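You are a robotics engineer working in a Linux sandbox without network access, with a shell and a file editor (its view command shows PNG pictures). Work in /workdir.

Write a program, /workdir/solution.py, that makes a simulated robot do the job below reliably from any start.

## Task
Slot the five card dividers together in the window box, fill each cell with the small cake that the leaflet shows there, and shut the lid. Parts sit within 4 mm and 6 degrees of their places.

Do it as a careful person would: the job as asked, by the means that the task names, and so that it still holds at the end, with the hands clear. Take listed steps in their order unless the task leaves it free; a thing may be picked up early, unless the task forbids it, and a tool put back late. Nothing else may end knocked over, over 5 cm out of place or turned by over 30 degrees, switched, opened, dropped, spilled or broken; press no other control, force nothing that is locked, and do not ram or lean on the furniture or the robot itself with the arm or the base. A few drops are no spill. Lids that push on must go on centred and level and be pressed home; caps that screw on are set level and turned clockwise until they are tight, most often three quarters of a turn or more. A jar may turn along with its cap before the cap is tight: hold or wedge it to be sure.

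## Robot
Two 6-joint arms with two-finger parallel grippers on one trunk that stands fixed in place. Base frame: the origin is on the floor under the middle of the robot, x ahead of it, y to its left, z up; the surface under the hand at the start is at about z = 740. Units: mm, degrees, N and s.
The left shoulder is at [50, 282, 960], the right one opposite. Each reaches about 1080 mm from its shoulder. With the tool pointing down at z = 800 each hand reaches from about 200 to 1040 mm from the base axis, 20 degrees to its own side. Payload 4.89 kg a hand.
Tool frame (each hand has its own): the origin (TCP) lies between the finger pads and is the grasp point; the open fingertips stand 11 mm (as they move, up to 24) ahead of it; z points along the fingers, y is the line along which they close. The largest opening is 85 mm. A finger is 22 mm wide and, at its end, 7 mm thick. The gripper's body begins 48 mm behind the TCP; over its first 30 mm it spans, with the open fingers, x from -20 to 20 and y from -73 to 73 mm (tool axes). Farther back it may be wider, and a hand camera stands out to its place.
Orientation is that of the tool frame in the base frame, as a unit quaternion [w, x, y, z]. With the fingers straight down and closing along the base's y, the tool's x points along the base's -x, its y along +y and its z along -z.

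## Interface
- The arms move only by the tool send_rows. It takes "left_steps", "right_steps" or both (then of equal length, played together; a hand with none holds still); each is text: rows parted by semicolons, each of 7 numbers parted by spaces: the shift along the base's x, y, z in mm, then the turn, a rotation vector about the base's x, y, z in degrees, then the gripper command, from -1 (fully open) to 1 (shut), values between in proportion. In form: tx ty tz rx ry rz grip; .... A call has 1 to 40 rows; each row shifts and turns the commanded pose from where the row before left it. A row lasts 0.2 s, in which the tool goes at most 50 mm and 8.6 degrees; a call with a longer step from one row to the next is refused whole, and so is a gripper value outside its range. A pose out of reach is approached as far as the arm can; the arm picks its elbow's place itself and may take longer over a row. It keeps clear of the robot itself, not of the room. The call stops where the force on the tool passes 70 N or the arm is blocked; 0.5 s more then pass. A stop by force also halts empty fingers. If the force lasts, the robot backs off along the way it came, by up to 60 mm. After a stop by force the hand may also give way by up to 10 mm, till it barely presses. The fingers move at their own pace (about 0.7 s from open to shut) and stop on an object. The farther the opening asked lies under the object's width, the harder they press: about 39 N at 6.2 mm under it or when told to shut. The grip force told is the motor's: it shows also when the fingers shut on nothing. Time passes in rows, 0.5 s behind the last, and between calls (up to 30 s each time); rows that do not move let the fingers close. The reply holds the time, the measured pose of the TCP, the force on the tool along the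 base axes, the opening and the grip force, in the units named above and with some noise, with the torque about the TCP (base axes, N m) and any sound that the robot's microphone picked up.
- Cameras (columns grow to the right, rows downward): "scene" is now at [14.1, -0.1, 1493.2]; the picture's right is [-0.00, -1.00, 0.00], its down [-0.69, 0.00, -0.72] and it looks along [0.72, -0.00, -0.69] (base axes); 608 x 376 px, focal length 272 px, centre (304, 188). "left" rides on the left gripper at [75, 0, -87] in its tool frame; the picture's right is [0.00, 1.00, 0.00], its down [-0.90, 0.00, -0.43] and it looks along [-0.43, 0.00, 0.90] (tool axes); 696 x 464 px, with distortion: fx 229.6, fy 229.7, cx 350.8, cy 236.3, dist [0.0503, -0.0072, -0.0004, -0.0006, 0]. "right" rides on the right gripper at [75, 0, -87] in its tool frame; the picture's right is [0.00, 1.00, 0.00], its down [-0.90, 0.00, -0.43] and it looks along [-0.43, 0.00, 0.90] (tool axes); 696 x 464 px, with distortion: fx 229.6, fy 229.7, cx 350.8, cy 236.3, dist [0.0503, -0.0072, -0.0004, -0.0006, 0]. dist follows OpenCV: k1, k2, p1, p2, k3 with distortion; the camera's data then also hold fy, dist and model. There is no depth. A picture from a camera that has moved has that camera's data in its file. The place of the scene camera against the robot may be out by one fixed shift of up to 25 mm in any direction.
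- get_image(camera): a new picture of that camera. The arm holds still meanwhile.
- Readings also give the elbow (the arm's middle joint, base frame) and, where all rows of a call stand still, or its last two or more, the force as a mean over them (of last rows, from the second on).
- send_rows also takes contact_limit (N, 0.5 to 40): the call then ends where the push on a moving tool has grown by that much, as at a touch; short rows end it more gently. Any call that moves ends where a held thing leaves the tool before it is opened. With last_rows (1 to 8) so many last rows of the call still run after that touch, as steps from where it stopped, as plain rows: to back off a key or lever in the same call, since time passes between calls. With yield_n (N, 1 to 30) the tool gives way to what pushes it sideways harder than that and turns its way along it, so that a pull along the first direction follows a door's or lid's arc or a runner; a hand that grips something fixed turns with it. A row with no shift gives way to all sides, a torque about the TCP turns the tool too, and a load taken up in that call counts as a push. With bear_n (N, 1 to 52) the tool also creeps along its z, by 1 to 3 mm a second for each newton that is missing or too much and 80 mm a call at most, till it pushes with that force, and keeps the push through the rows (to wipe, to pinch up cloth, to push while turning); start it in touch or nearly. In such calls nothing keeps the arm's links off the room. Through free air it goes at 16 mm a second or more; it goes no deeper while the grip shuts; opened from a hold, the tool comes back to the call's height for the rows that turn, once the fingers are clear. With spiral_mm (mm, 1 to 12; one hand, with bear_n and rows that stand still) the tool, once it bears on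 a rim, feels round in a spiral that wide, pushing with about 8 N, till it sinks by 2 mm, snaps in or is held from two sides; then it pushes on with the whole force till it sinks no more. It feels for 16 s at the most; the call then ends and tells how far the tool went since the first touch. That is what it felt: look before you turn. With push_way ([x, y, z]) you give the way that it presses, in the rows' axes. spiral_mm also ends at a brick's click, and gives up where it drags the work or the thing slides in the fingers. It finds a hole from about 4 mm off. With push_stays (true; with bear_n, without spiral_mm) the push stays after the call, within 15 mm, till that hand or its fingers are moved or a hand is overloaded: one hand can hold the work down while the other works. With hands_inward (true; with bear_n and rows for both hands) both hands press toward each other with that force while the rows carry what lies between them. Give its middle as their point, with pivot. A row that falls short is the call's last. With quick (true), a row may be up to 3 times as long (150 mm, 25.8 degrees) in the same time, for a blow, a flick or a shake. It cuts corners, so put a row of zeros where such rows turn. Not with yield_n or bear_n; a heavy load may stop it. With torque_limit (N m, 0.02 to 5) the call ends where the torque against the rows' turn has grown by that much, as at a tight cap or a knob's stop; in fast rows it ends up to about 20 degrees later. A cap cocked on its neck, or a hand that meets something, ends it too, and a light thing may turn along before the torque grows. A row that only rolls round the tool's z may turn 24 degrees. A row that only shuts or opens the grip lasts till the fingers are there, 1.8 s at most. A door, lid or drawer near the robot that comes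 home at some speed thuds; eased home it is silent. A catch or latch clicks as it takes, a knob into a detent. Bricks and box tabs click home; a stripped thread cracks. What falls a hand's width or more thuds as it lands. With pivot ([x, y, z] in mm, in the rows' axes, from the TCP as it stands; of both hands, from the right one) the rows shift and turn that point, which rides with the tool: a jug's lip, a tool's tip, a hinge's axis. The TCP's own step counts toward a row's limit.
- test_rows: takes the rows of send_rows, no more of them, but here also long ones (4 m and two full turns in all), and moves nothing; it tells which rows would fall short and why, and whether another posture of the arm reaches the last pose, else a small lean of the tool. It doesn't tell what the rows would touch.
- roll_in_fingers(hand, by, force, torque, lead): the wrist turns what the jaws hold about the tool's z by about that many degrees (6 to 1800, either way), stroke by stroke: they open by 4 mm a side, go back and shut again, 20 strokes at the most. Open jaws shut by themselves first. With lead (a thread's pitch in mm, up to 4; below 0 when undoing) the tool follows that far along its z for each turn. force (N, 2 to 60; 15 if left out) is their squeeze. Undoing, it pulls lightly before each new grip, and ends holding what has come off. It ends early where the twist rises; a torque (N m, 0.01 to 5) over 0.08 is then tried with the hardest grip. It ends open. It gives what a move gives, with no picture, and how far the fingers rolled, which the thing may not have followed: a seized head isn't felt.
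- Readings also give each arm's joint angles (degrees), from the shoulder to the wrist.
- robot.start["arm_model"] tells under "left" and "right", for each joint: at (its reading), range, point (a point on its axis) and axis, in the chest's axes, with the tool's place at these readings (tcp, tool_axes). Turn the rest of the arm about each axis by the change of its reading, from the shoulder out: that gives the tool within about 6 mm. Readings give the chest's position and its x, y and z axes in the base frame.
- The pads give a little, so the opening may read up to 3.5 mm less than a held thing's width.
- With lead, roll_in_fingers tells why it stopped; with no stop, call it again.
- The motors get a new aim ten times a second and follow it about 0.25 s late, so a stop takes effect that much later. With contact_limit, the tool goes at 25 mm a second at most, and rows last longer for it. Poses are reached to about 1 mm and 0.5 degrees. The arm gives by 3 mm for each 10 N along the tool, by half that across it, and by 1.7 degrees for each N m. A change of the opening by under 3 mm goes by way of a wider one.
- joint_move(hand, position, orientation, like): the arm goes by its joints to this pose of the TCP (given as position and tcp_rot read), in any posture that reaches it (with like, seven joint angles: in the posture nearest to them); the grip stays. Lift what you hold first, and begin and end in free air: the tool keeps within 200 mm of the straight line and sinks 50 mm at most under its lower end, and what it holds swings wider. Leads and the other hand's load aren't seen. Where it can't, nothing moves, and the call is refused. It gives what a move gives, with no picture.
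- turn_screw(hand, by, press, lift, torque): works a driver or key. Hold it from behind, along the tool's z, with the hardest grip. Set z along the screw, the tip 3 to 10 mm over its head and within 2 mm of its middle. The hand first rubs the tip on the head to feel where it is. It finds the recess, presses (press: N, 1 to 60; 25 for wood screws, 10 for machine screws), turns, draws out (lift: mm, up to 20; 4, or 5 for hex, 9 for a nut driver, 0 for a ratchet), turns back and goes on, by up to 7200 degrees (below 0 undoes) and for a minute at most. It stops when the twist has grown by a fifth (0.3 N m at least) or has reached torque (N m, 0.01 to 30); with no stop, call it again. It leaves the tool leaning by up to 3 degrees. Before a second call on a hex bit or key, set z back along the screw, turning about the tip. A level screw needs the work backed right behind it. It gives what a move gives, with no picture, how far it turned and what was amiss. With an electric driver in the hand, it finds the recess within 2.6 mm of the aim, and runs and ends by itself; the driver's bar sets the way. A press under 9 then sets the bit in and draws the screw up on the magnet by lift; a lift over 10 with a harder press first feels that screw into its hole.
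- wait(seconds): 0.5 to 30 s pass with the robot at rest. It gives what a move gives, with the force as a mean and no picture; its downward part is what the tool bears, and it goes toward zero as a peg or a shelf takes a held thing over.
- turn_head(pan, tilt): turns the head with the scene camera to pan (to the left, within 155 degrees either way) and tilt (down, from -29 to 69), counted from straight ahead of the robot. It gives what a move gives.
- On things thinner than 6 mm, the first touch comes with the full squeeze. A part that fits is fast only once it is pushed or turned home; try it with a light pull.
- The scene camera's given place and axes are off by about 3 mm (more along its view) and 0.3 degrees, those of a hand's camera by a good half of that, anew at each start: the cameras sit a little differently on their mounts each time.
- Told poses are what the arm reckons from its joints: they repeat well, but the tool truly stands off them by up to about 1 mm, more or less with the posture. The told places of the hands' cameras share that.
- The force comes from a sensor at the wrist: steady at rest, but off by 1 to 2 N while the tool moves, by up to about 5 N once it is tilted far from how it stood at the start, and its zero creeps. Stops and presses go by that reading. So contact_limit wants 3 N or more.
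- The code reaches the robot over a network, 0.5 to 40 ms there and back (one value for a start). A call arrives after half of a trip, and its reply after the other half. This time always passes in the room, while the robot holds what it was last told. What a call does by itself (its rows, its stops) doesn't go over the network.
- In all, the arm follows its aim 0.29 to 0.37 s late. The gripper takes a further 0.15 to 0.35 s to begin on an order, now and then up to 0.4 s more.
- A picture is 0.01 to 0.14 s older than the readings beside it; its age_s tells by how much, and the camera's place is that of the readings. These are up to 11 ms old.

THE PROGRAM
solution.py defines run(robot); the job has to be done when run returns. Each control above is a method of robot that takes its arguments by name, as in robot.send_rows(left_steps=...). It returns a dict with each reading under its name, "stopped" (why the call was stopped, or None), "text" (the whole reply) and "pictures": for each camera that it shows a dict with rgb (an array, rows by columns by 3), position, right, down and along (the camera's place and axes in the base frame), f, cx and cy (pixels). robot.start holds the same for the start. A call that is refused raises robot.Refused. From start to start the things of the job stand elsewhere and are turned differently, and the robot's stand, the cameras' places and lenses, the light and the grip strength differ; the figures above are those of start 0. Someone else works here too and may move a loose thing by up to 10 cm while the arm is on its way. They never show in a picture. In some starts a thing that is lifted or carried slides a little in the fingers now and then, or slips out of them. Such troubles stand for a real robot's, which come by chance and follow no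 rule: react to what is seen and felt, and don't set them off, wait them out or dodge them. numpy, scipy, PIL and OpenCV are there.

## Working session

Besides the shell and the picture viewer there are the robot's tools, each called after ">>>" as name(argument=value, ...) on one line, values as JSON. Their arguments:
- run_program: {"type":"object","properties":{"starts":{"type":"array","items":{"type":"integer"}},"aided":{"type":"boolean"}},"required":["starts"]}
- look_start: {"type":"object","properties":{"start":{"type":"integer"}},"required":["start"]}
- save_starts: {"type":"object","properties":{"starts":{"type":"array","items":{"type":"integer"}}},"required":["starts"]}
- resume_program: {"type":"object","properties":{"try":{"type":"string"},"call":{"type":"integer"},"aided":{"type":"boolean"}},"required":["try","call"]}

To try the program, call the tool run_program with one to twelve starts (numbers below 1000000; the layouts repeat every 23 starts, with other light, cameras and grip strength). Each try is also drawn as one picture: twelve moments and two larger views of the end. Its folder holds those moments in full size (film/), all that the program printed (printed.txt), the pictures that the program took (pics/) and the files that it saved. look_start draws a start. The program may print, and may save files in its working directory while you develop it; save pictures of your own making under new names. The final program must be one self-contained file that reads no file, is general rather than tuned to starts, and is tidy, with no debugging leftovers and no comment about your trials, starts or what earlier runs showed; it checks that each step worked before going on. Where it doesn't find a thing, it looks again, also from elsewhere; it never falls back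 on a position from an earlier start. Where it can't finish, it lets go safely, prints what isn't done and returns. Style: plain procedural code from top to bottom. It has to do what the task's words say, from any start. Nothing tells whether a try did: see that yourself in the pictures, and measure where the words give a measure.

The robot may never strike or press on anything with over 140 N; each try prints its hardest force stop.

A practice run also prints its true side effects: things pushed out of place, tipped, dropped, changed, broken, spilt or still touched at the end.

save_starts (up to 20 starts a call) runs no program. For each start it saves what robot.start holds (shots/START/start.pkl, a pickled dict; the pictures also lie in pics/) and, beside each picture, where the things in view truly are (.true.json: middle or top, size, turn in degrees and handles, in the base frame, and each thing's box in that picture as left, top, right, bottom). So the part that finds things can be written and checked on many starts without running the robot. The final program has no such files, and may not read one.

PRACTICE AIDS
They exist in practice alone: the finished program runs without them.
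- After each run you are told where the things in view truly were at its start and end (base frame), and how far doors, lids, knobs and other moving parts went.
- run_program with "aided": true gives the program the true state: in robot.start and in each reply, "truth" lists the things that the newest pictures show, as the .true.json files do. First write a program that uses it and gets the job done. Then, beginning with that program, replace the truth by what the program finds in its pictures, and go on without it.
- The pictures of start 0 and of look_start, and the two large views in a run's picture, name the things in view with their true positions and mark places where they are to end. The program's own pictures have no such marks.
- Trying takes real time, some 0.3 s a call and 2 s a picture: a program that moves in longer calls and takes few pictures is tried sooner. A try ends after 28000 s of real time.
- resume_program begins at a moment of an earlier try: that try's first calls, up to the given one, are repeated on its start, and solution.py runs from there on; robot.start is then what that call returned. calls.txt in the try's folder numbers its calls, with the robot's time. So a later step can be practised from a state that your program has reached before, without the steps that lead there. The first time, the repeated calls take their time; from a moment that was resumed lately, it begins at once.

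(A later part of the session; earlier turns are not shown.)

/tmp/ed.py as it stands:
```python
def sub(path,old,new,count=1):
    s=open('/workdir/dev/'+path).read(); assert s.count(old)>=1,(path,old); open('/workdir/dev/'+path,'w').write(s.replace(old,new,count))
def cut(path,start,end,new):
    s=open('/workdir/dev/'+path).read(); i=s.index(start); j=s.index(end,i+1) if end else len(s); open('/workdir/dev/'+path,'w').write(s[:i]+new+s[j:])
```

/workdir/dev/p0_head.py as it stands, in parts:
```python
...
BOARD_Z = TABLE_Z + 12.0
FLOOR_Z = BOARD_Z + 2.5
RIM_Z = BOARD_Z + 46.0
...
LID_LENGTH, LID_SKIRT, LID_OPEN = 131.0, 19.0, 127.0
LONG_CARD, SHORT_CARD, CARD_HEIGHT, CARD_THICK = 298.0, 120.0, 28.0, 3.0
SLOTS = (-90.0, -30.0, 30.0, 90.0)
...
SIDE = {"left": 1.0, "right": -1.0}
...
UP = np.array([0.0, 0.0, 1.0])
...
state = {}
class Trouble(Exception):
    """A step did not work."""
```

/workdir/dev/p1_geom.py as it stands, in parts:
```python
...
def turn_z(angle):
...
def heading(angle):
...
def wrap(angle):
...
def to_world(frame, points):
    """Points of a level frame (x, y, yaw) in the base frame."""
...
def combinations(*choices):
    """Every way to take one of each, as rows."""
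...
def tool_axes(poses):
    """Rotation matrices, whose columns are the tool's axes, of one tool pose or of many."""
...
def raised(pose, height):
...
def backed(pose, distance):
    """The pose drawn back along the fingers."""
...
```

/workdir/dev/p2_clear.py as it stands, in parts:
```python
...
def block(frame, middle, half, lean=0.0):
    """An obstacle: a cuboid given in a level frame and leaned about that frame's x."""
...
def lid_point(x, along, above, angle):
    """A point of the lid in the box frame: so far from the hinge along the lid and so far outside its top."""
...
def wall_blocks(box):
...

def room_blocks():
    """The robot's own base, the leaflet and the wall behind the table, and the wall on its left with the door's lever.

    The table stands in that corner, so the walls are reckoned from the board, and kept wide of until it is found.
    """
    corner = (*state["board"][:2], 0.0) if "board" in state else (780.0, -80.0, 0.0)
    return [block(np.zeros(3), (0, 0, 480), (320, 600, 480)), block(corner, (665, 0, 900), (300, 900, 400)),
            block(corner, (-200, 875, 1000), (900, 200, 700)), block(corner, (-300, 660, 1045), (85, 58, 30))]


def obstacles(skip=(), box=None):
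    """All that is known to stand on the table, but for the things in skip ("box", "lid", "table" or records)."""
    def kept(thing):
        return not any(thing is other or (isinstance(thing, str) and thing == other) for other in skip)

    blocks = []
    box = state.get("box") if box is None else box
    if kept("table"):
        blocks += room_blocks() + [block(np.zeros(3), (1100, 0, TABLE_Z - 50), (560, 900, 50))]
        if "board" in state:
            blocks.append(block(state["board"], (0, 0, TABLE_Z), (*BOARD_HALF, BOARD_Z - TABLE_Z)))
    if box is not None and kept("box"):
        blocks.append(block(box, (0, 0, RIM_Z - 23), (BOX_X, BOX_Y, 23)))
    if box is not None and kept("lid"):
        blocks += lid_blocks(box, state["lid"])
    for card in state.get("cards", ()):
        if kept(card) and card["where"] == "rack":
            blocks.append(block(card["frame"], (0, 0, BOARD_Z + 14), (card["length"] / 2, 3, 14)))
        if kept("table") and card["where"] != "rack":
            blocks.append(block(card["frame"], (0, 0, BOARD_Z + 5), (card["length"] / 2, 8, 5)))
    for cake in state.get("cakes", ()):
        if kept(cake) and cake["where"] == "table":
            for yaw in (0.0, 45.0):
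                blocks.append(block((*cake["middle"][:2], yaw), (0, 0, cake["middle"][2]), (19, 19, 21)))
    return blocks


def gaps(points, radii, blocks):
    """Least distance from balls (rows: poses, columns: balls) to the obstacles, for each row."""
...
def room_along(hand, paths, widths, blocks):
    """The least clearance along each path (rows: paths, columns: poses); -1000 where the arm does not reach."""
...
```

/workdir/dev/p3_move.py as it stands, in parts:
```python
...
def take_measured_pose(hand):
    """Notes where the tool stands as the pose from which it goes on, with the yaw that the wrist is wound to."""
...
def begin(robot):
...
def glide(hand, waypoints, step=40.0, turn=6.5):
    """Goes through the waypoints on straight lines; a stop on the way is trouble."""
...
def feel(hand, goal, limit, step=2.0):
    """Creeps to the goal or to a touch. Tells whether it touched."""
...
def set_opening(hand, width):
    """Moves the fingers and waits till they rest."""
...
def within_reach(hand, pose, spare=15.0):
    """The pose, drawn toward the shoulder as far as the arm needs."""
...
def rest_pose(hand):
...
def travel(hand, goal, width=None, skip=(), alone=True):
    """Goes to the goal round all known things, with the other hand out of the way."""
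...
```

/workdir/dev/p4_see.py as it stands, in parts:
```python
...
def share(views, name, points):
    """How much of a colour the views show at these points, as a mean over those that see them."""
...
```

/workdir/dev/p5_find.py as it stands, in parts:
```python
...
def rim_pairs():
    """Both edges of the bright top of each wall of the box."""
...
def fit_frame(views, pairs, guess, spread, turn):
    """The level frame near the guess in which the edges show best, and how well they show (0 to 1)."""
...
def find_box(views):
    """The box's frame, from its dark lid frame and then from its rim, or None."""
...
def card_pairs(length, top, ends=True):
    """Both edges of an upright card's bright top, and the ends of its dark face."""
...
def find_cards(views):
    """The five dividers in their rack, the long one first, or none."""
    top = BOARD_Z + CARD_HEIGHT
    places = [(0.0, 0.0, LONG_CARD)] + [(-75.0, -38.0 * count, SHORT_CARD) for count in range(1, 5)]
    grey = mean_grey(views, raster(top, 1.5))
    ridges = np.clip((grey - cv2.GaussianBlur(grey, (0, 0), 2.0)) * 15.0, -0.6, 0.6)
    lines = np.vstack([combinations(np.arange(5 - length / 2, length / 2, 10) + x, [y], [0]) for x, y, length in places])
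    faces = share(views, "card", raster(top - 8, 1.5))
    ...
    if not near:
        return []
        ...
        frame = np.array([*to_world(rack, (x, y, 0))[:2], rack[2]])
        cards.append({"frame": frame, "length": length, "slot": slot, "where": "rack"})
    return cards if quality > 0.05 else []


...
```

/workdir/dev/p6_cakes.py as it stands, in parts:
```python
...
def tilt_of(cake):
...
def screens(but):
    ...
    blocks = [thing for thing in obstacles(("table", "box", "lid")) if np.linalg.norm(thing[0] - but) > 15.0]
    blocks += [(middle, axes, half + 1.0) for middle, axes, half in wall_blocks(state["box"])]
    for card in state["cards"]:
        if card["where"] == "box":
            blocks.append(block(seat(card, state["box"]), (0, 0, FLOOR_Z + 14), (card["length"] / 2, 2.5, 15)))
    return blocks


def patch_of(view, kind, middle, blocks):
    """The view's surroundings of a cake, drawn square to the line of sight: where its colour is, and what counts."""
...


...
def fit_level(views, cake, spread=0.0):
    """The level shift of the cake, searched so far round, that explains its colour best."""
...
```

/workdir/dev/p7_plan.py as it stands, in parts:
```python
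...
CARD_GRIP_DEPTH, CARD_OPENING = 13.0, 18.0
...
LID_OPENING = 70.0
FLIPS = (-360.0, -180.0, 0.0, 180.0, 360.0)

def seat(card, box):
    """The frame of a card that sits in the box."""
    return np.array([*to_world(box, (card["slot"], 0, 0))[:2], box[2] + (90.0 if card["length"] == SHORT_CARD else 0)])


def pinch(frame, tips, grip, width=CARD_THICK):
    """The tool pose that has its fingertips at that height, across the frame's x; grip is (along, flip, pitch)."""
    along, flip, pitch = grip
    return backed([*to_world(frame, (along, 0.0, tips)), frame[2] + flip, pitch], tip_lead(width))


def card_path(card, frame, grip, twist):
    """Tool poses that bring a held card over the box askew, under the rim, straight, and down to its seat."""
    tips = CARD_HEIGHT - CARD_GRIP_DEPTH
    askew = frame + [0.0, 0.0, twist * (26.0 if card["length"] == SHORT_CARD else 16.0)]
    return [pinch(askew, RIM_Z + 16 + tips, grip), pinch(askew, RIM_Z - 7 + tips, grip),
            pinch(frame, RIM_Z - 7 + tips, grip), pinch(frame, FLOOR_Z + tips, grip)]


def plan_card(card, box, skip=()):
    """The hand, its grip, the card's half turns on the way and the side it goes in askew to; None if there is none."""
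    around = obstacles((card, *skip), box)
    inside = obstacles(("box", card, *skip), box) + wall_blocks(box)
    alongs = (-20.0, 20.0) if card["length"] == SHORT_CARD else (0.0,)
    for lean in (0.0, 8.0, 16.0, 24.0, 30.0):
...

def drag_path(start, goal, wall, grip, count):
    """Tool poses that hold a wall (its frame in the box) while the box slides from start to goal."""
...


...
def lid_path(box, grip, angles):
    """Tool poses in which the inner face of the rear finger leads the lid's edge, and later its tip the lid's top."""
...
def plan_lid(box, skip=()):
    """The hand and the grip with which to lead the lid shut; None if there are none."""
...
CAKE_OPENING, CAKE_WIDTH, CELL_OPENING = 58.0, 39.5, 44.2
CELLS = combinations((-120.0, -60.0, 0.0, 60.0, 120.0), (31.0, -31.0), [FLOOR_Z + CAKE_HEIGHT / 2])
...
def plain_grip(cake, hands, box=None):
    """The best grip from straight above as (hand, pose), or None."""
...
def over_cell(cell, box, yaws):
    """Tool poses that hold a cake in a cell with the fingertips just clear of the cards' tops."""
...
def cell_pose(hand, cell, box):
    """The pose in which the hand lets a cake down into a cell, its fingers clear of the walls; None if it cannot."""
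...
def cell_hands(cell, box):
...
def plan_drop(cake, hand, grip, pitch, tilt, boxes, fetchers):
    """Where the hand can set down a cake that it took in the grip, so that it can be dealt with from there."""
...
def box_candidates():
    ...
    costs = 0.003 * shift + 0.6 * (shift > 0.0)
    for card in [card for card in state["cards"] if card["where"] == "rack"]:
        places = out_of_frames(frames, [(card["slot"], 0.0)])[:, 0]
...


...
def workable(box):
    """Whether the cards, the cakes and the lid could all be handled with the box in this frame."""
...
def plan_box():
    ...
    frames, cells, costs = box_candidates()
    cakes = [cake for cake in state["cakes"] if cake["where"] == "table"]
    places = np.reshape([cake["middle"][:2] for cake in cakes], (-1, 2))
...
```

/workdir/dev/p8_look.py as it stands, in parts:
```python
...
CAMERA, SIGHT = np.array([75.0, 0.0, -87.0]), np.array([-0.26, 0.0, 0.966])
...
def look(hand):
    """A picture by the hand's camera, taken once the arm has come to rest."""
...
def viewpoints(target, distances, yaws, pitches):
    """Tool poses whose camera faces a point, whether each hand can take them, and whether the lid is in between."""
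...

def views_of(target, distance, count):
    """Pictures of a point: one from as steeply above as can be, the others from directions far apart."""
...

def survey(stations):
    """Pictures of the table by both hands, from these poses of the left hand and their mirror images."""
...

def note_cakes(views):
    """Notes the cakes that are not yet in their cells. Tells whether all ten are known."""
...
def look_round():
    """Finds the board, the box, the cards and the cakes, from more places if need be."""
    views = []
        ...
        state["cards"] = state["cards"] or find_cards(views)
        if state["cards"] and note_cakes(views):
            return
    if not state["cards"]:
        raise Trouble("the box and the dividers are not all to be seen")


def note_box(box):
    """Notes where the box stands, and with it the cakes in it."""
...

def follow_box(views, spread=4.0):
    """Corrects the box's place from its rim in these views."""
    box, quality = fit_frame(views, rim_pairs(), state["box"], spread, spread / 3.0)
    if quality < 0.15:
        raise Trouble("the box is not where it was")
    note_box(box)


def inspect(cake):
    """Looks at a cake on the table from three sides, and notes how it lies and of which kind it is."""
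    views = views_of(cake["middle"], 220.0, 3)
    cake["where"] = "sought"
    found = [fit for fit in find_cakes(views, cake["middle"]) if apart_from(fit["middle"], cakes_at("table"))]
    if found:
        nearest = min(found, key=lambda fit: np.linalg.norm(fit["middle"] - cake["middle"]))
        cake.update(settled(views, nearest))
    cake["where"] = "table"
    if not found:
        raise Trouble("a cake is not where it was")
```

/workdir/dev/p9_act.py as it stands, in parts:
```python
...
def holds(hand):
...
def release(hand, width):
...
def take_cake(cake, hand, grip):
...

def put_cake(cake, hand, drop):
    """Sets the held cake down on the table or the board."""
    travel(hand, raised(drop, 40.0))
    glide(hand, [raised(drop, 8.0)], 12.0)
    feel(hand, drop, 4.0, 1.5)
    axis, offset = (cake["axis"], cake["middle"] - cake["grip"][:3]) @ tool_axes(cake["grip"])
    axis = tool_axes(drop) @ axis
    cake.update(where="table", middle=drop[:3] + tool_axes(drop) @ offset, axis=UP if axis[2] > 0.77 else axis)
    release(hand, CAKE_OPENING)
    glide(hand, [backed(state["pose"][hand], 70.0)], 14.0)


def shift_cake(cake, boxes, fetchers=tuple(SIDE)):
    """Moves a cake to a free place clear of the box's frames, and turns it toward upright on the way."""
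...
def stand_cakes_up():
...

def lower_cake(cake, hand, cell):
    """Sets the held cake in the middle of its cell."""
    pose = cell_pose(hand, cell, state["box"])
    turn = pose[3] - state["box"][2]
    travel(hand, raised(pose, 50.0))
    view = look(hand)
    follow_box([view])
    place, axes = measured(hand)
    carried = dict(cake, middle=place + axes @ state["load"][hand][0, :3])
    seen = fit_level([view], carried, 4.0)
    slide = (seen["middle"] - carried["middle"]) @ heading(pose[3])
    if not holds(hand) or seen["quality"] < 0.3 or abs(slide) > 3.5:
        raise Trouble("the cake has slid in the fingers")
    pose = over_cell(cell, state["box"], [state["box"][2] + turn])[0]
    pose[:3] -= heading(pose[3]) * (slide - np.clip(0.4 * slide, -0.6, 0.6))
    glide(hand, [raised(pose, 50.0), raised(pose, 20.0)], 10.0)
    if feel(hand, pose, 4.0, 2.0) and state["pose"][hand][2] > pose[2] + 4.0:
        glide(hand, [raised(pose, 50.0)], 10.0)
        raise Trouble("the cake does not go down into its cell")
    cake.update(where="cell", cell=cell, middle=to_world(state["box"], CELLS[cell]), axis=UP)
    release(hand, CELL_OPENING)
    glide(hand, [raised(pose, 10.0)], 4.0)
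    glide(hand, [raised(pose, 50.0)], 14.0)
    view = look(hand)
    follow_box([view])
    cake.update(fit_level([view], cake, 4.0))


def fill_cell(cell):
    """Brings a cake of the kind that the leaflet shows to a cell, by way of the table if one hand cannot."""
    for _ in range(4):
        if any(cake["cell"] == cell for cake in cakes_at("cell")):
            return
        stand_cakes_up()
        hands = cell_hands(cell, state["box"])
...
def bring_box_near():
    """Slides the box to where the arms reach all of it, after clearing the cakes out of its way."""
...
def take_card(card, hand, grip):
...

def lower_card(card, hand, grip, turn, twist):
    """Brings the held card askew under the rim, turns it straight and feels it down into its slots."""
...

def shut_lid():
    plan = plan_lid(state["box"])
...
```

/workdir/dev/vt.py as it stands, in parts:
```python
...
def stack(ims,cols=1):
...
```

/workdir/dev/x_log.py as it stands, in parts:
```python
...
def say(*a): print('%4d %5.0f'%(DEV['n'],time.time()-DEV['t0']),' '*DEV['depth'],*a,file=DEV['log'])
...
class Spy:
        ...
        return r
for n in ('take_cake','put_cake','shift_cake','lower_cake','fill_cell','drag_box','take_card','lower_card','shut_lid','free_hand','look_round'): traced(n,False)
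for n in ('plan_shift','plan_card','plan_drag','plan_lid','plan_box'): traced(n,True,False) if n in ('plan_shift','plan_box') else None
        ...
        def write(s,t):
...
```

```bash
cd /workdir; cat > /tmp/e2.py <<'E'
exec(open('/tmp/ed.py').read())
# ---- obstacles
sub('p2_clear.py','def obstacles(skip','''def seat(card, box):
    """The frame of a card that sits in the box."""
    return np.array([*to_world(box, (card["slot"], 0, 0))[:2], box[2] + (90.0 if card["length"] == SHORT_CARD else 0)])


def cake_blocks(cake, half):
    return [block((*cake["middle"][:2], yaw), (0, 0, cake["middle"][2]), (half, half, 20)) for yaw in (0.0, 45.0)]


def cakes_at(*places):
    return [cake for cake in state["cakes"] if cake["where"] in places]


def cards_at(*places):
    return [card for card in state["cards"] if card["where"] in places]


def box_blocks():
    """The walls of the box and the cards in it."""
    return wall_blocks(state["box"]) + [block(card["frame"], (0, 0, FLOOR_Z + 14), (card["length"] / 2, 1.5, 14))
                                        for card in cards_at("box")]


def obstacles(skip''')
cut('p2_clear.py','    for card in state.get("cards", ()):','    return blocks\n\n\ndef gaps','''    for card in state["cards"]:
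        height = CARD_HEIGHT if kept(card) and card["where"] == "rack" else 10.0 * kept("table")
        if height:
            blocks.append(block(card["rack"], (0, 0, BOARD_Z), (card["length"] / 2, 3 if height > 10 else 8, height)))
    for cake in filter(kept, cakes_at("table", "astray")):
        blocks += cake_blocks(cake, 19.0)
''')
E
sed -n '/^def obstacles/,/^def gaps/p' dev/p2_clear.py | sed -n 15,26p
```

```text
        blocks += lid_blocks(box, state["lid"])
    for card in state.get("cards", ()):
        if kept(card) and card["where"] == "rack":
            blocks.append(block(card["frame"], (0, 0, BOARD_Z + 14), (card["length"] / 2, 3, 14)))
        if kept("table") and card["where"] != "rack":
            blocks.append(block(card["frame"], (0, 0, BOARD_Z + 5), (card["length"] / 2, 8, 5)))
    for cake in state.get("cakes", ()):
        if kept(cake) and cake["where"] == "table":
            for yaw in (0.0, 45.0):
                blocks.append(block((*cake["middle"][:2], yaw), (0, 0, cake["middle"][2]), (19, 19, 21)))
    return blocks
```

```bash
cd /workdir; cat > /tmp/e2.py <<'E'
exec(open('/tmp/ed.py').read())
# ---- obstacles
sub('p2_clear.py','def room_blocks','''def seat(card, box):
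    """The frame of a card that sits in the box."""
    return np.array([*to_world(box, (card["slot"], 0, 0))[:2], box[2] + (90.0 if card["length"] == SHORT_CARD else 0)])


def cakes_at(*places):
    return [cake for cake in state["cakes"] if cake["where"] in places]


def cards_at(*places):
    return [card for card in state["cards"] if card["where"] in places]


def cake_blocks(cake, half):
    return [block((*cake["middle"][:2], yaw), (0, 0, cake["middle"][2]), (half, half, half + 2)) for yaw in (0.0, 45.0)]


def box_blocks():
    """The walls of the box and the cards in it."""
    return wall_blocks(state["box"]) + [block(seat(card, state["box"]) + [0, 0, card["skew"]], (0, 0, FLOOR_Z + 14),
                                              (card["length"] / 2, 1.5, 14)) for card in cards_at("box")]


def room_blocks''')
cut('p2_clear.py','    for card in state.get("cards", ()):','    return blocks\n\n\ndef gaps','''    for card in state["cards"]:
        if kept(card) and card["where"] == "rack":
            blocks.append(block(card["frame"], (0, 0, BOARD_Z + 14), (card["length"] / 2, 3, 14)))
        if kept("table") and card["where"] != "rack":
            blocks.append(block(card["frame"], (0, 0, BOARD_Z + 5), (card["length"] / 2, 8, 5)))
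    for cake in filter(kept, cakes_at("table", "astray")):
        blocks += cake_blocks(cake, 19.0)
''')
sub('p5_find.py','"slot": slot, "where": "rack"','"slot": slot, "skew": 0.0, "where": "rack"')
cut('p6_cakes.py','    blocks += [(middle, axes, half + 1.0) for middle','def patch_of','''    return blocks + [(middle, axes, half + 1.0) for middle, axes, half in box_blocks()]


''')
cut('p7_plan.py','def seat(card','def pinch','')
cut('p7_plan.py','def card_path','def drag_path','''def card_path(card, box, grip, turn, twist):
    """Tool poses that bring a held card over the box askew, under the rim, straight, and down to its seat."""
    tips, frame = CARD_HEIGHT - CARD_GRIP_DEPTH, seat(card, box) + [0.0, 0.0, turn]
    angle, depth = (26.0, 7.0) if card["length"] == SHORT_CARD else (16.0, 18.0)
    askew = frame + [0.0, 0.0, twist * angle]
    return [pinch(askew, RIM_Z + 18 + tips, grip), pinch(askew, RIM_Z - depth + tips, grip),
            pinch(frame, RIM_Z - depth + tips, grip), pinch(frame, FLOOR_Z + tips, grip)]


def plan_way_in(card, hand, grips, box, skip=()):
    """The best of the grips, the card's half turns on the way and the side it goes in askew to; or None."""
    ways = [(grip, turn, twist) for grip in grips for turn in FLIPS for twist in (-1.0, 1.0)]
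    if not ways:
        return None
    paths = np.array([card_path(card, box, *way) for way in ways])
    rooms = room_along(hand, paths, CARD_OPENING, obstacles(("box", card, *skip), box) + wall_blocks(box))
    best = np.argmax(np.minimum(rooms, 8.0) - 0.002 * (abs(paths[:, 3, 3]) + [abs(way[0][1]) for way in ways]))
    return ways[best] if rooms[best] > 2.0 else None


def plan_card(card, box, skip=()):
    """The hand and the grip with which a card gets from the rack into the box; None if there are none."""
    around = obstacles((card, *skip), box)
    alongs = (-20.0, 20.0) if card["length"] == SHORT_CARD else (0.0,)
    for lean in (0.0, 8.0, 16.0, 24.0, 30.0):
        for hand in ("right", "left"):
            grips = combinations(alongs, FLIPS[1:4], sorted({-lean, lean}))
            picks = np.array([pinch(card["frame"], BOARD_Z + CARD_HEIGHT - CARD_GRIP_DEPTH, grip) for grip in grips])
            rooms = room_along(hand, np.stack([picks, raised(picks, 25), raised(picks, 60)], 1), CARD_OPENING, around)
            way = plan_way_in(card, hand, grips[rooms > 2.0], box, skip)
            if way:
                return hand, way[0]
    return None


''')
s=open('/workdir/dev/p7_plan.py').read()
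s=s.replace('[card for card in state["cards"] if card["where"] == "rack"]','cards_at("rack")').replace('for card in state["cards"] if card["where"] == "rack"','for card in cards_at("rack")').replace('[cake for cake in state["cakes"] if cake["where"] == "table"]','cakes_at("table")')
open('/workdir/dev/p7_plan.py','w').write(s)
cut('p8_look.py','def cakes_at','def note_cakes','')
cut('p8_look.py','def views_of','def survey','''def views_of(target, distance, count, hands=tuple(SIDE)):
    """Pictures of a point: one from as steeply above as can be, the others from directions far apart."""
    poses, good, hidden = viewpoints(target, [distance], np.arange(-150.0, 151.0, 30.0), (-15.0, 0.0, 15.0, 25.0))
    hand = max(hands, key=lambda hand: good[hand].sum())
    if not good[hand].any():
        raise Trouble("no hand gets a view of %s" % np.round(target))
    costs = 0.001 * abs(poses[:, 3]) + 0.5 * hidden + 1e3 * ~good[hand]
    ways, views = tool_axes(poses) @ SIGHT, []
    merits, apart = -3.0 * ways[:, 2], np.full(len(poses), 2.0)
    for _ in range(count):
        best = np.argmax(merits - costs)
        travel(hand, poses[best], None if state["held"][hand] else 85.0)
        views.append(look(hand))
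        merits = apart = np.minimum(apart, np.linalg.norm(ways - ways[best], axis=1))
    return views


''')
cut('p8_look.py','def follow_box','def inspect','''def follow_box(views, spread=4.0):
    """Corrects the box's place from its rim in these views."""
    box, quality = fit_frame(views, rim_pairs(), state["box"], spread, spread / 3.0)
    if quality < 0.27:
        raise Trouble("the box is not where it was")
    note_box(box)


def box_stays(hand, view):
    """Tells whether the box is where it was. If not, the hand finds it anew from higher up, with what it holds."""
    try:
        follow_box([view])
        return True
    except Trouble:
        glide(hand, [within_reach(hand, raised(state["pose"][hand], RIM_Z + 170.0 - state["pose"][hand][2]))])
    box = find_box(views_of(to_world(state["box"], (0, 0, RIM_Z)), 290.0, 2, [hand]))
    if box is None or np.linalg.norm(box[:2] - state["box"][:2]) + abs(wrap(box[2] - state["box"][2])) < 2.0:
        raise Trouble("the box is not to be seen")
    note_box(box)
    return False


def carried(cake, pose):
    """A held cake as it lies when the tool is in this pose."""
    turn = tool_axes(pose) @ tool_axes(cake["grip"]).T
    return dict(cake, middle=pose[:3] + turn @ (cake["middle"] - cake["grip"][:3]), axis=turn @ cake["axis"])


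def lid_angle(views):
    """How far the lid stands open, from the dark front bar of its frame."""
    def shown(angle, shift):
        bar = lid_point(np.linspace(-130, 130, 14)[:, None], np.array([120.0, 124.0, 128.0, 111.0]), 0.0, angle)
        return share(views, "lid", to_world(state["box"], bar + [0.0, shift, 0.0])).mean(0) @ (1, 1, 1, -3) / 3.0

    quality, angle = max((shown(angle, shift) - 0.01 * abs(shift), angle) for angle in np.arange(0.0, 70.0, 1.5)
                         for shift in np.arange(-6.0, 6.1, 1.5))
    return angle if quality > 0.5 else LID_OPEN


''')
cut('p9_act.py','def put_cake','def shift_cake','''def put_cake(cake, hand, drop):
    """Sets the held cake down on the table or the board."""
    travel(hand, raised(drop, 40.0))
    glide(hand, [raised(drop, 8.0)], 12.0)
    feel(hand, drop, 4.0, 1.5)
    placed = carried(cake, drop)
    cake.update(where="table", middle=placed["middle"], axis=UP if placed["axis"][2] > 0.77 else placed["axis"])
    release(hand, CAKE_OPENING)
    glide(hand, [backed(state["pose"][hand], 70.0)], 14.0)


''')
cut('p9_act.py','def lower_cake','def fill_cell','''def lower_cake(cake, hand, cell):
    """Sets the held cake in the middle of its cell."""
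    for _ in range(3):
        pose = cell_pose(hand, cell, state["box"])
        if pose is None:
            raise Trouble("a cell is out of reach")
        turn = pose[3] - state["box"][2]
        travel(hand, raised(pose, 50.0))
        view = look(hand)
        if box_stays(hand, view):
            break
    else:
        raise Trouble("the box does not stay in its place")
    take_measured_pose(hand)
    held = carried(cake, state["pose"][hand])
    seen = fit_level([view], held, 4.0)
    slide = (seen["middle"] - held["middle"]) @ heading(pose[3])
    if seen["quality"] < 0.35 or abs(slide) > 3.5:
        raise Trouble("the cake has slid in the fingers or out of them")
    pose = over_cell(cell, state["box"], [state["box"][2] + turn])[0]
    pose[:3] -= heading(pose[3]) * (slide - np.clip(0.4 * slide, -0.6, 0.6))
    glide(hand, [raised(pose, 50.0), raised(pose, 20.0)], 10.0)
    if feel(hand, pose, 4.0, 2.0) and state["pose"][hand][2] > pose[2] + 4.0:
        glide(hand, [raised(pose, 50.0)], 10.0)
        raise Trouble("the cake does not go down into its cell")
    cake.update(where="cell", cell=cell, middle=to_world(state["box"], CELLS[cell]), axis=UP)
    release(hand, CELL_OPENING)
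    glide(hand, [raised(pose, 10.0)], 4.0)
    glide(hand, [raised(pose, 50.0)], 14.0)
    if fit_level([look(hand)], cake, 4.0)["quality"] < 0.3:
        raise Trouble("the cake is not to be seen in its cell")


''')
cut('p9_act.py','def lower_card','def shut_lid','''def sink_card(hand, home, lift):
    """Feels a held card down into its slots, if need be from a little to either side. Tells how far it stays short."""
    def sink(offset):
        goal = home + np.append(offset * heading(home[3] + 90.0), (0.0, 0.0))
        glide(hand, [raised(state["pose"][hand], home[2] + lift - state["pose"][hand][2]), raised(goal, lift)], 6.0)
        feel(hand, raised(goal, -2.0), 5.0, 1.5)
        if not holds(hand):
            raise Trouble("the divider has slipped from the fingers")
        return state["pose"][hand][2] - home[2]

    shortfalls = {}
    for offset in (0.0, 0.9, -0.9, 1.8, -1.8, 2.7, -2.7):
        shortfalls[offset] = sink(offset)
        if shortfalls[offset] < 4.0:
            return shortfalls[offset]
    return sink(min(shortfalls, key=lambda offset: shortfalls[offset] + 0.5 * abs(offset)))


def lower_card(card, hand, grip):
    """Brings the held card askew under the rim, turns it straight and feels it down into its slots."""
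    for _ in range(3):
        way = plan_way_in(card, hand, [grip], state["box"])
        if way is None:
            raise Trouble("a divider's seat is out of reach")
        travel(hand, card_path(card, state["box"], *way)[0])
        if box_stays(hand, look(hand)):
            break
    else:
        raise Trouble("the box does not stay in its place")
    over, under, straight, _ = card_path(card, state["box"], *way)
    glide(hand, [over])
    if feel(hand, under, 4.0, 2.5):
        raise Trouble("the divider does not get under the box's rim")
    glide(hand, [straight], 5.0, 2.0)
    follow_box([look(hand)])
    home, along = card_path(card, state["box"], *way)[3], heading(straight[3])
    home[:3] -= along * ((home[:3] - straight[:3]) @ along)
    shortfall = sink_card(hand, home, straight[2] - home[2])
    if shortfall > CARD_GRIP_DEPTH + 3.0:
        raise Trouble("the divider does not find its slots")
    card["where"] = "box"
    release(hand, CARD_OPENING)
    glide(hand, [raised(state["pose"][hand], 55.0)], 12.0)
    view = look(hand)
    follow_box([view])
    if not card_sits(card, [view]):
        raise Trouble("the divider is not to be seen in its seat")
    if shortfall > 4.0 or abs(card["skew"]) > 3.0:
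        reseat_card(card)


def fingers_in_box(frames, tips, alongs, width):
    """The hand and the tool poses with the fingertips at that height across each frame, within the box."""
    grips = combinations(alongs, FLIPS, (0.0, -8.0, 8.0, -16.0, 16.0))
    paths = np.array([[pinch(frame, tips, grip, width) for frame in frames] for grip in grips])
    paths = np.concatenate([paths, raised(paths[:, :1], 45.0)], 1)
    blocks, effort = obstacles(("box",)) + wall_blocks(state["box"]), 0.3 * abs(grips[:, 2]) + 0.005 * abs(paths[:, 0, 3])
    rooms = {hand: room_along(hand, paths, width, blocks) for hand in SIDE}
    score, hand, index = max((min(room, 6.0) - effort[index] - 1e3 * (room < 1.0), hand, index) for hand in SIDE
                             for index, room in enumerate(rooms[hand]))
    if score < -500.0:
        raise Trouble("no hand reaches into the box")
    return hand, paths[index, :-1]


def reseat_card(card):
    """Takes a card in the box by its top, turns it square, and presses it home."""
    home = seat(card, state["box"])
    alongs = (-45.0, 45.0) if card["length"] == SHORT_CARD else (0.0,)
    hand, (start, goal) = fingers_in_box([home + [0, 0, card["skew"]], home], FLOOR_Z + CARD_HEIGHT - 4.0, alongs, 11.0)
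    travel(hand, raised(start, 45.0), 11.0)
    glide(hand, [raised(start, 22.0)], 12.0)
    feel(hand, start, 4.0, 2.0)
    set_opening(hand, 0.0)
    glide(hand, [raised(goal, state["pose"][hand][2] - start[2])], 1.5, 1.5)
    set_opening(hand, 11.0)
    glide(hand, [raised(goal, 22.0)], 8.0)
    set_opening(hand, 0.0)
    feel(hand, goal, 4.0, 1.0)
    proud = state["pose"][hand][2] - goal[2] - 4.0
    glide(hand, [raised(goal, 45.0)], 12.0)
    card["skew"], card["proud"] = 0.0, proud > 4.0


def set_card(card):
    if card["where"] == "box":
        return
    card["where"] = "rack"
    plan = plan_card(card, state["box"])
    if plan is None and plan_card(card, state["box"], state["cakes"]):
        shift_cake(min(cakes_at("table"), key=lambda cake: np.linalg.norm(cake["middle"][:2] - card["frame"][:2])),
                   [state["box"]])
        plan = plan_card(card, state["box"])
    if plan is None:
        raise Trouble("no hand can bring a divider to the box")
    take_card(card, *plan)
    lower_card(card, *plan)


''')
cut('p9_act.py','def shut_lid',None,'''def lead_lid():
    """Leads the lid down with one finger and presses it home."""
    plan = plan_lid(state["box"])
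    if plan is None:
        raise Trouble("no hand reaches the lid")
    hand, grip = plan
    angles = np.arange(state["lid"] + 8.0, 5.9, -1.5)
    travel(hand, raised(lid_path(state["box"], grip, angles)[0], 30.0), LID_OPENING)
    if state["lid"] > 90.0:
        follow_box([look(hand)])
    path = lid_path(state["box"], grip, angles)
    glide(hand, [raised(path[0], 30.0), path[0]], 8.0)
    glide(hand, path[1:])
    shut = lid_path(state["box"], grip, [0.0])[0]
    feel(hand, raised(shut, -4.0), 5.0, 1.0)
    glide(hand, [raised(shut, 30.0)], 8.0)
    glide(hand, [within_reach(hand, raised(shut, 130.0))])


def shut_lid():
    for _ in range(3):
        lead_lid()
        state["lid"] = 60.0
        state["lid"] = lid_angle(views_of(to_world(state["box"], (0, -40.0, RIM_Z)), 270.0, 3))
        if state["lid"] < 2.5:
            return
    raise Trouble("the lid does not shut")


# ---------------------------------------------------------------- the job

def still_held(thing, hand):
    return holds(hand) or (thing.get("kind") is not None
                           and fit_level([look(hand)], carried(thing, state["pose"][hand]), 4.0)["quality"] > 0.5)


def put_back(thing, hand):
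    """Sets a held card in its rack, or a held cake on a free place."""
    glide(hand, [raised(state["pose"][hand], max(0.0, RIM_Z + 58.0 - state["pose"][hand][2]))], 10.0)
    if "kind" in thing:
        drop = plan_drop(thing, hand, thing["grip"], thing["grip"][4], tilt_of(thing), [state["box"]], SIDE)
        put_cake(thing, hand, thing["grip"] if drop is None else drop)
    else:
        travel(hand, raised(thing["grip"], 45.0))
        sink_card(hand, thing["grip"], 30.0)
        thing["where"] = "rack"


def free_hand(hand):
    """Puts back what the hand still holds and draws it out of the work."""
    thing = state["held"][hand]
    if thing is not None and still_held(thing, hand):
        put_back(thing, hand)
    elif thing is not None:
        thing["where"] = "lost"
    release(hand, CARD_OPENING if state["width"][hand] <= CARD_OPENING else max(state["width"][hand], CELL_OPENING))
    if state["pose"][hand][2] < RIM_Z + 60.0:
        glide(hand, [within_reach(hand, backed(state["pose"][hand], 60.0))], 10.0)


def take_stock():
    """Frees the hands, looks at everything anew and sets right what has gone amiss in the box."""
    for hand in SIDE:
        free_hand(hand)
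    if state["lid"] > 90.0:
        all_seen = look_round()
        if not workable(state["box"]):
            bring_box_near()
        if cards_at("box", "lost") or not all_seen:
            tidy_box()


def attempt(step, *things):
    """Does a step; after trouble it takes stock and tries again."""
    for tries in range(6):
        try:
            if tries:
                take_stock()
            return step(*things)
        except (Trouble, state["robot"].Refused) as trouble:
            print("Trouble:", trouble)
            last = trouble
    raise Trouble(last)


def park():
    """Leaves both hands empty and clear of the work."""
    for hand in (*SIDE, *SIDE):
        try:
            if np.linalg.norm(state["pose"][hand] - rest_pose(hand)) > 20.0:
                free_hand(hand)
                travel(hand, rest_pose(hand), alone=False)
        except (Trouble, state["robot"].Refused) as trouble:
            print("Trouble:", trouble)


def run(robot):
    begin(robot)
    try:
        attempt(look_round)
        read = attempt(read_leaflet)
        attempt(bring_box_near)
        if not read and not attempt(read_leaflet):
            raise Trouble("the leaflet cannot be read")
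        for card in state["cards"]:
            attempt(set_card, card)
        for cell in range(len(CELLS)):
            attempt(fill_cell, cell)
        attempt(finish_box)
        attempt(shut_lid)
    except Trouble as trouble:
        print("Given up: %s. Not done: %d dividers, %d cakes and the lid."
              % (trouble, len(SLOTS) + 1 - len(cards_at("box")), len(CELLS) - len(cakes_at("cell"))))
    park()
''')
sub('p8_look.py','''        if state["cards"] and note_cakes(views):
            return
    if not state["cards"]:
        raise Trouble("the box and the dividers are not all to be seen")
''','''        if state["cards"] and note_cakes(views):
            return True
    if not state["cards"]:
        raise Trouble("the box and the dividers are not all to be seen")
    return False
''')
sub('p8_look.py','"""Finds the board, the box, the cards and the cakes, from more places if need be."""','"""Finds the board, the box, the cards and the cakes, from more places if need be. Tells whether it saw all."""')
sub('p8_look.py','def lid_angle','''def card_sits(card, views):
    """Tells whether the card is to be seen in its seat in the box, and notes how it is turned there."""
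    home, pairs = seat(card, state["box"]), card_pairs(card["length"], FLOOR_Z + CARD_HEIGHT, False)
    frame, quality = fit_frame(views, pairs, home, 2.0, 14.0 if card["length"] == SHORT_CARD else 1.0)
    card["skew"] = frame[2] - home[2] if quality > 0.2 else 0.0
    return quality > 0.2


def lid_angle''')
E
python3 /tmp/e2.py && cat > dev/x_t3.py <<'E'
def tidy_box(): pass
def box_views():
    V=[views_of(to_world(state['box'],(x,0,RIM_Z-12)),170.0,1)[0] for x in (-90,0,90)]
    return V+views_of(to_world(state['box'],(0,0,RIM_Z-12)),200.0,3)
def drop_cell(cell,rng):
    for _ in range(4):
        stand_cakes_up(); hands=cell_hands(cell,state['box'])
        cakes=[c for c in cakes_at('table') if c['kind']==state['kinds'][cell]]
        ways=[(c,*g) for c in cakes if (g:=plain_grip(c,hands))]
        if not ways: shift_cake(cakes[0],[state['box']],hands); continue
        cake,hand,grip=ways[0]; take_cake(cake,hand,grip)
        pose=raised(cell_pose(hand,cell,state['box']),50)
        off=np.array([rng.uniform(-28,28),-np.sign(CELLS[cell][1])*rng.uniform(-20,28),0])
        pose[:3]+=turn_z(state['box'][2])@off; pose[2]+=rng.uniform(0,30)
        travel(hand,pose); cake.update(where='cell',cell=cell); release(hand,60); say('DROP',cell,off)
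        glide(hand,[within_reach(hand,raised(pose,40))]); return
def finish_box():
    box_views(); raise Trouble('end')
_fill=fill_cell
def fill_cell(cell):
    rng=np.random.default_rng(int(abs(state['box'][0])*1000)+cell)
    if cell%4 in (0,3): drop_cell(cell,rng)
    else: _fill(cell)
_attempt=attempt
def attempt(step,*t):
    return step(*t) if step is finish_box else _attempt(step,*t)
E
sed -i "s/for n in ('take_cake','put_cake','shift_cake','lower_cake','fill_cell','drag_box','take_card','lower_card','shut_lid','free_hand','look_round'): traced(n,False)/for n in ('take_cake','put_cake','shift_cake','lower_cake','fill_cell','drag_box','take_card','lower_card','shut_lid','free_hand','look_round','reseat_card','centre_cake','fetch_stray','take_stock'): traced(n,False) if n in globals() else None\nfor n in ('sink_card','lid_angle'): traced(n,True,False)/" dev/x_log.py; python3 dev/build.py x_log.py x_t3.py; cat dev/e_plan.py | head -40
```

```text
exec(open('/workdir/dev/off.py').read())
import json
def layout(s):
    T={}
    for f in glob.glob(f'/workdir/shots/{s}/pics/*.true.json'):
        d=json.load(open(f)); d=d if isinstance(d,list) else d.get('things',d)
        for t in d: T[(t['name'],tuple(t['centre']))]=t
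    T=list(T.values()); fresh(); state['box']=tbox(T)
    L=[t for t in T if t['name']=='long divider'][0]['centre']
    state['board']=np.array([L[0],L[1]+190,0.]); state['board_half']=np.array([159.,360.])
    state['cards']=[{'frame':np.array([L[0]-75*(k>0),L[1]-38*k,0.]),'length':SHORT_CARD if k else LONG_CARD,'slot':(0,*SLOTS)[k],'where':'rack'} for k in range(5)]
    state['cakes']=[]; rng=np.random.default_rng(s)
    for t in tcakes(T):
        az=90 if 10<t['tilt']<40 else rng.uniform(0,360)
        state['cakes'].append({'kind':t['name'].split()[0],'middle':np.array(t['centre']),'where':'table','axis':leaned(t['tilt']*heading(az)[:2])})
    state['kinds']=[k for k in KINDS for _ in (0,1)]
def do_shift(c,boxes,fetchers):
    r=plan_shift(c,boxes,fetchers)
    if r is None: print('   NO SHIFT',c['kind'],c['middle'],round(tilt_of(c))); return False
    h,g,d=r; A=tool_axes(d)@tool_axes(g).T; t0=tilt_of(c)
    c['middle']=d[:3]+A@(c['middle']-g[:3]); c['axis']=A@c['axis']
    if tilt_of(c)<15: c['axis']=UP
    log.append('%s%d>%d(%d,%d)'%(h[0],t0,tilt_of(c),g[4],d[4])); return True
for s in (map(int,sys.argv[1:]) if sys.argv[1:] else range(23)):
    layout(s); t0=time.time(); b0=state['box'].copy(); log=[]
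    r=plan_box()
    if r is None: print(s,'NO BOX PLAN'); continue
    box,first=r; t1=time.time()
    for c in first: do_shift(c,np.linspace(b0,box,8),list(SIDE))
    dr=plan_drag(b0,box) if not np.allclose(b0,box) else 0
    state['box']=box; log.append('|')
    P=[plan_card(c,box) for c in state['cards']]
    for c in state['cards']: c['where']='box'
    for c in state['cakes']:
        for _ in range(4):
            if tilt_of(c)>10 and not do_shift(c,[box],list(SIDE)): break
    log.append('|')
    for cell,k in enumerate(state['kinds']):
        hs=cell_hands(cell,box); cs=[c for c in state['cakes'] if c['kind']==k and c['where']=='table']
        ok=[c for c in cs if plain_grip(c,hs)]
```

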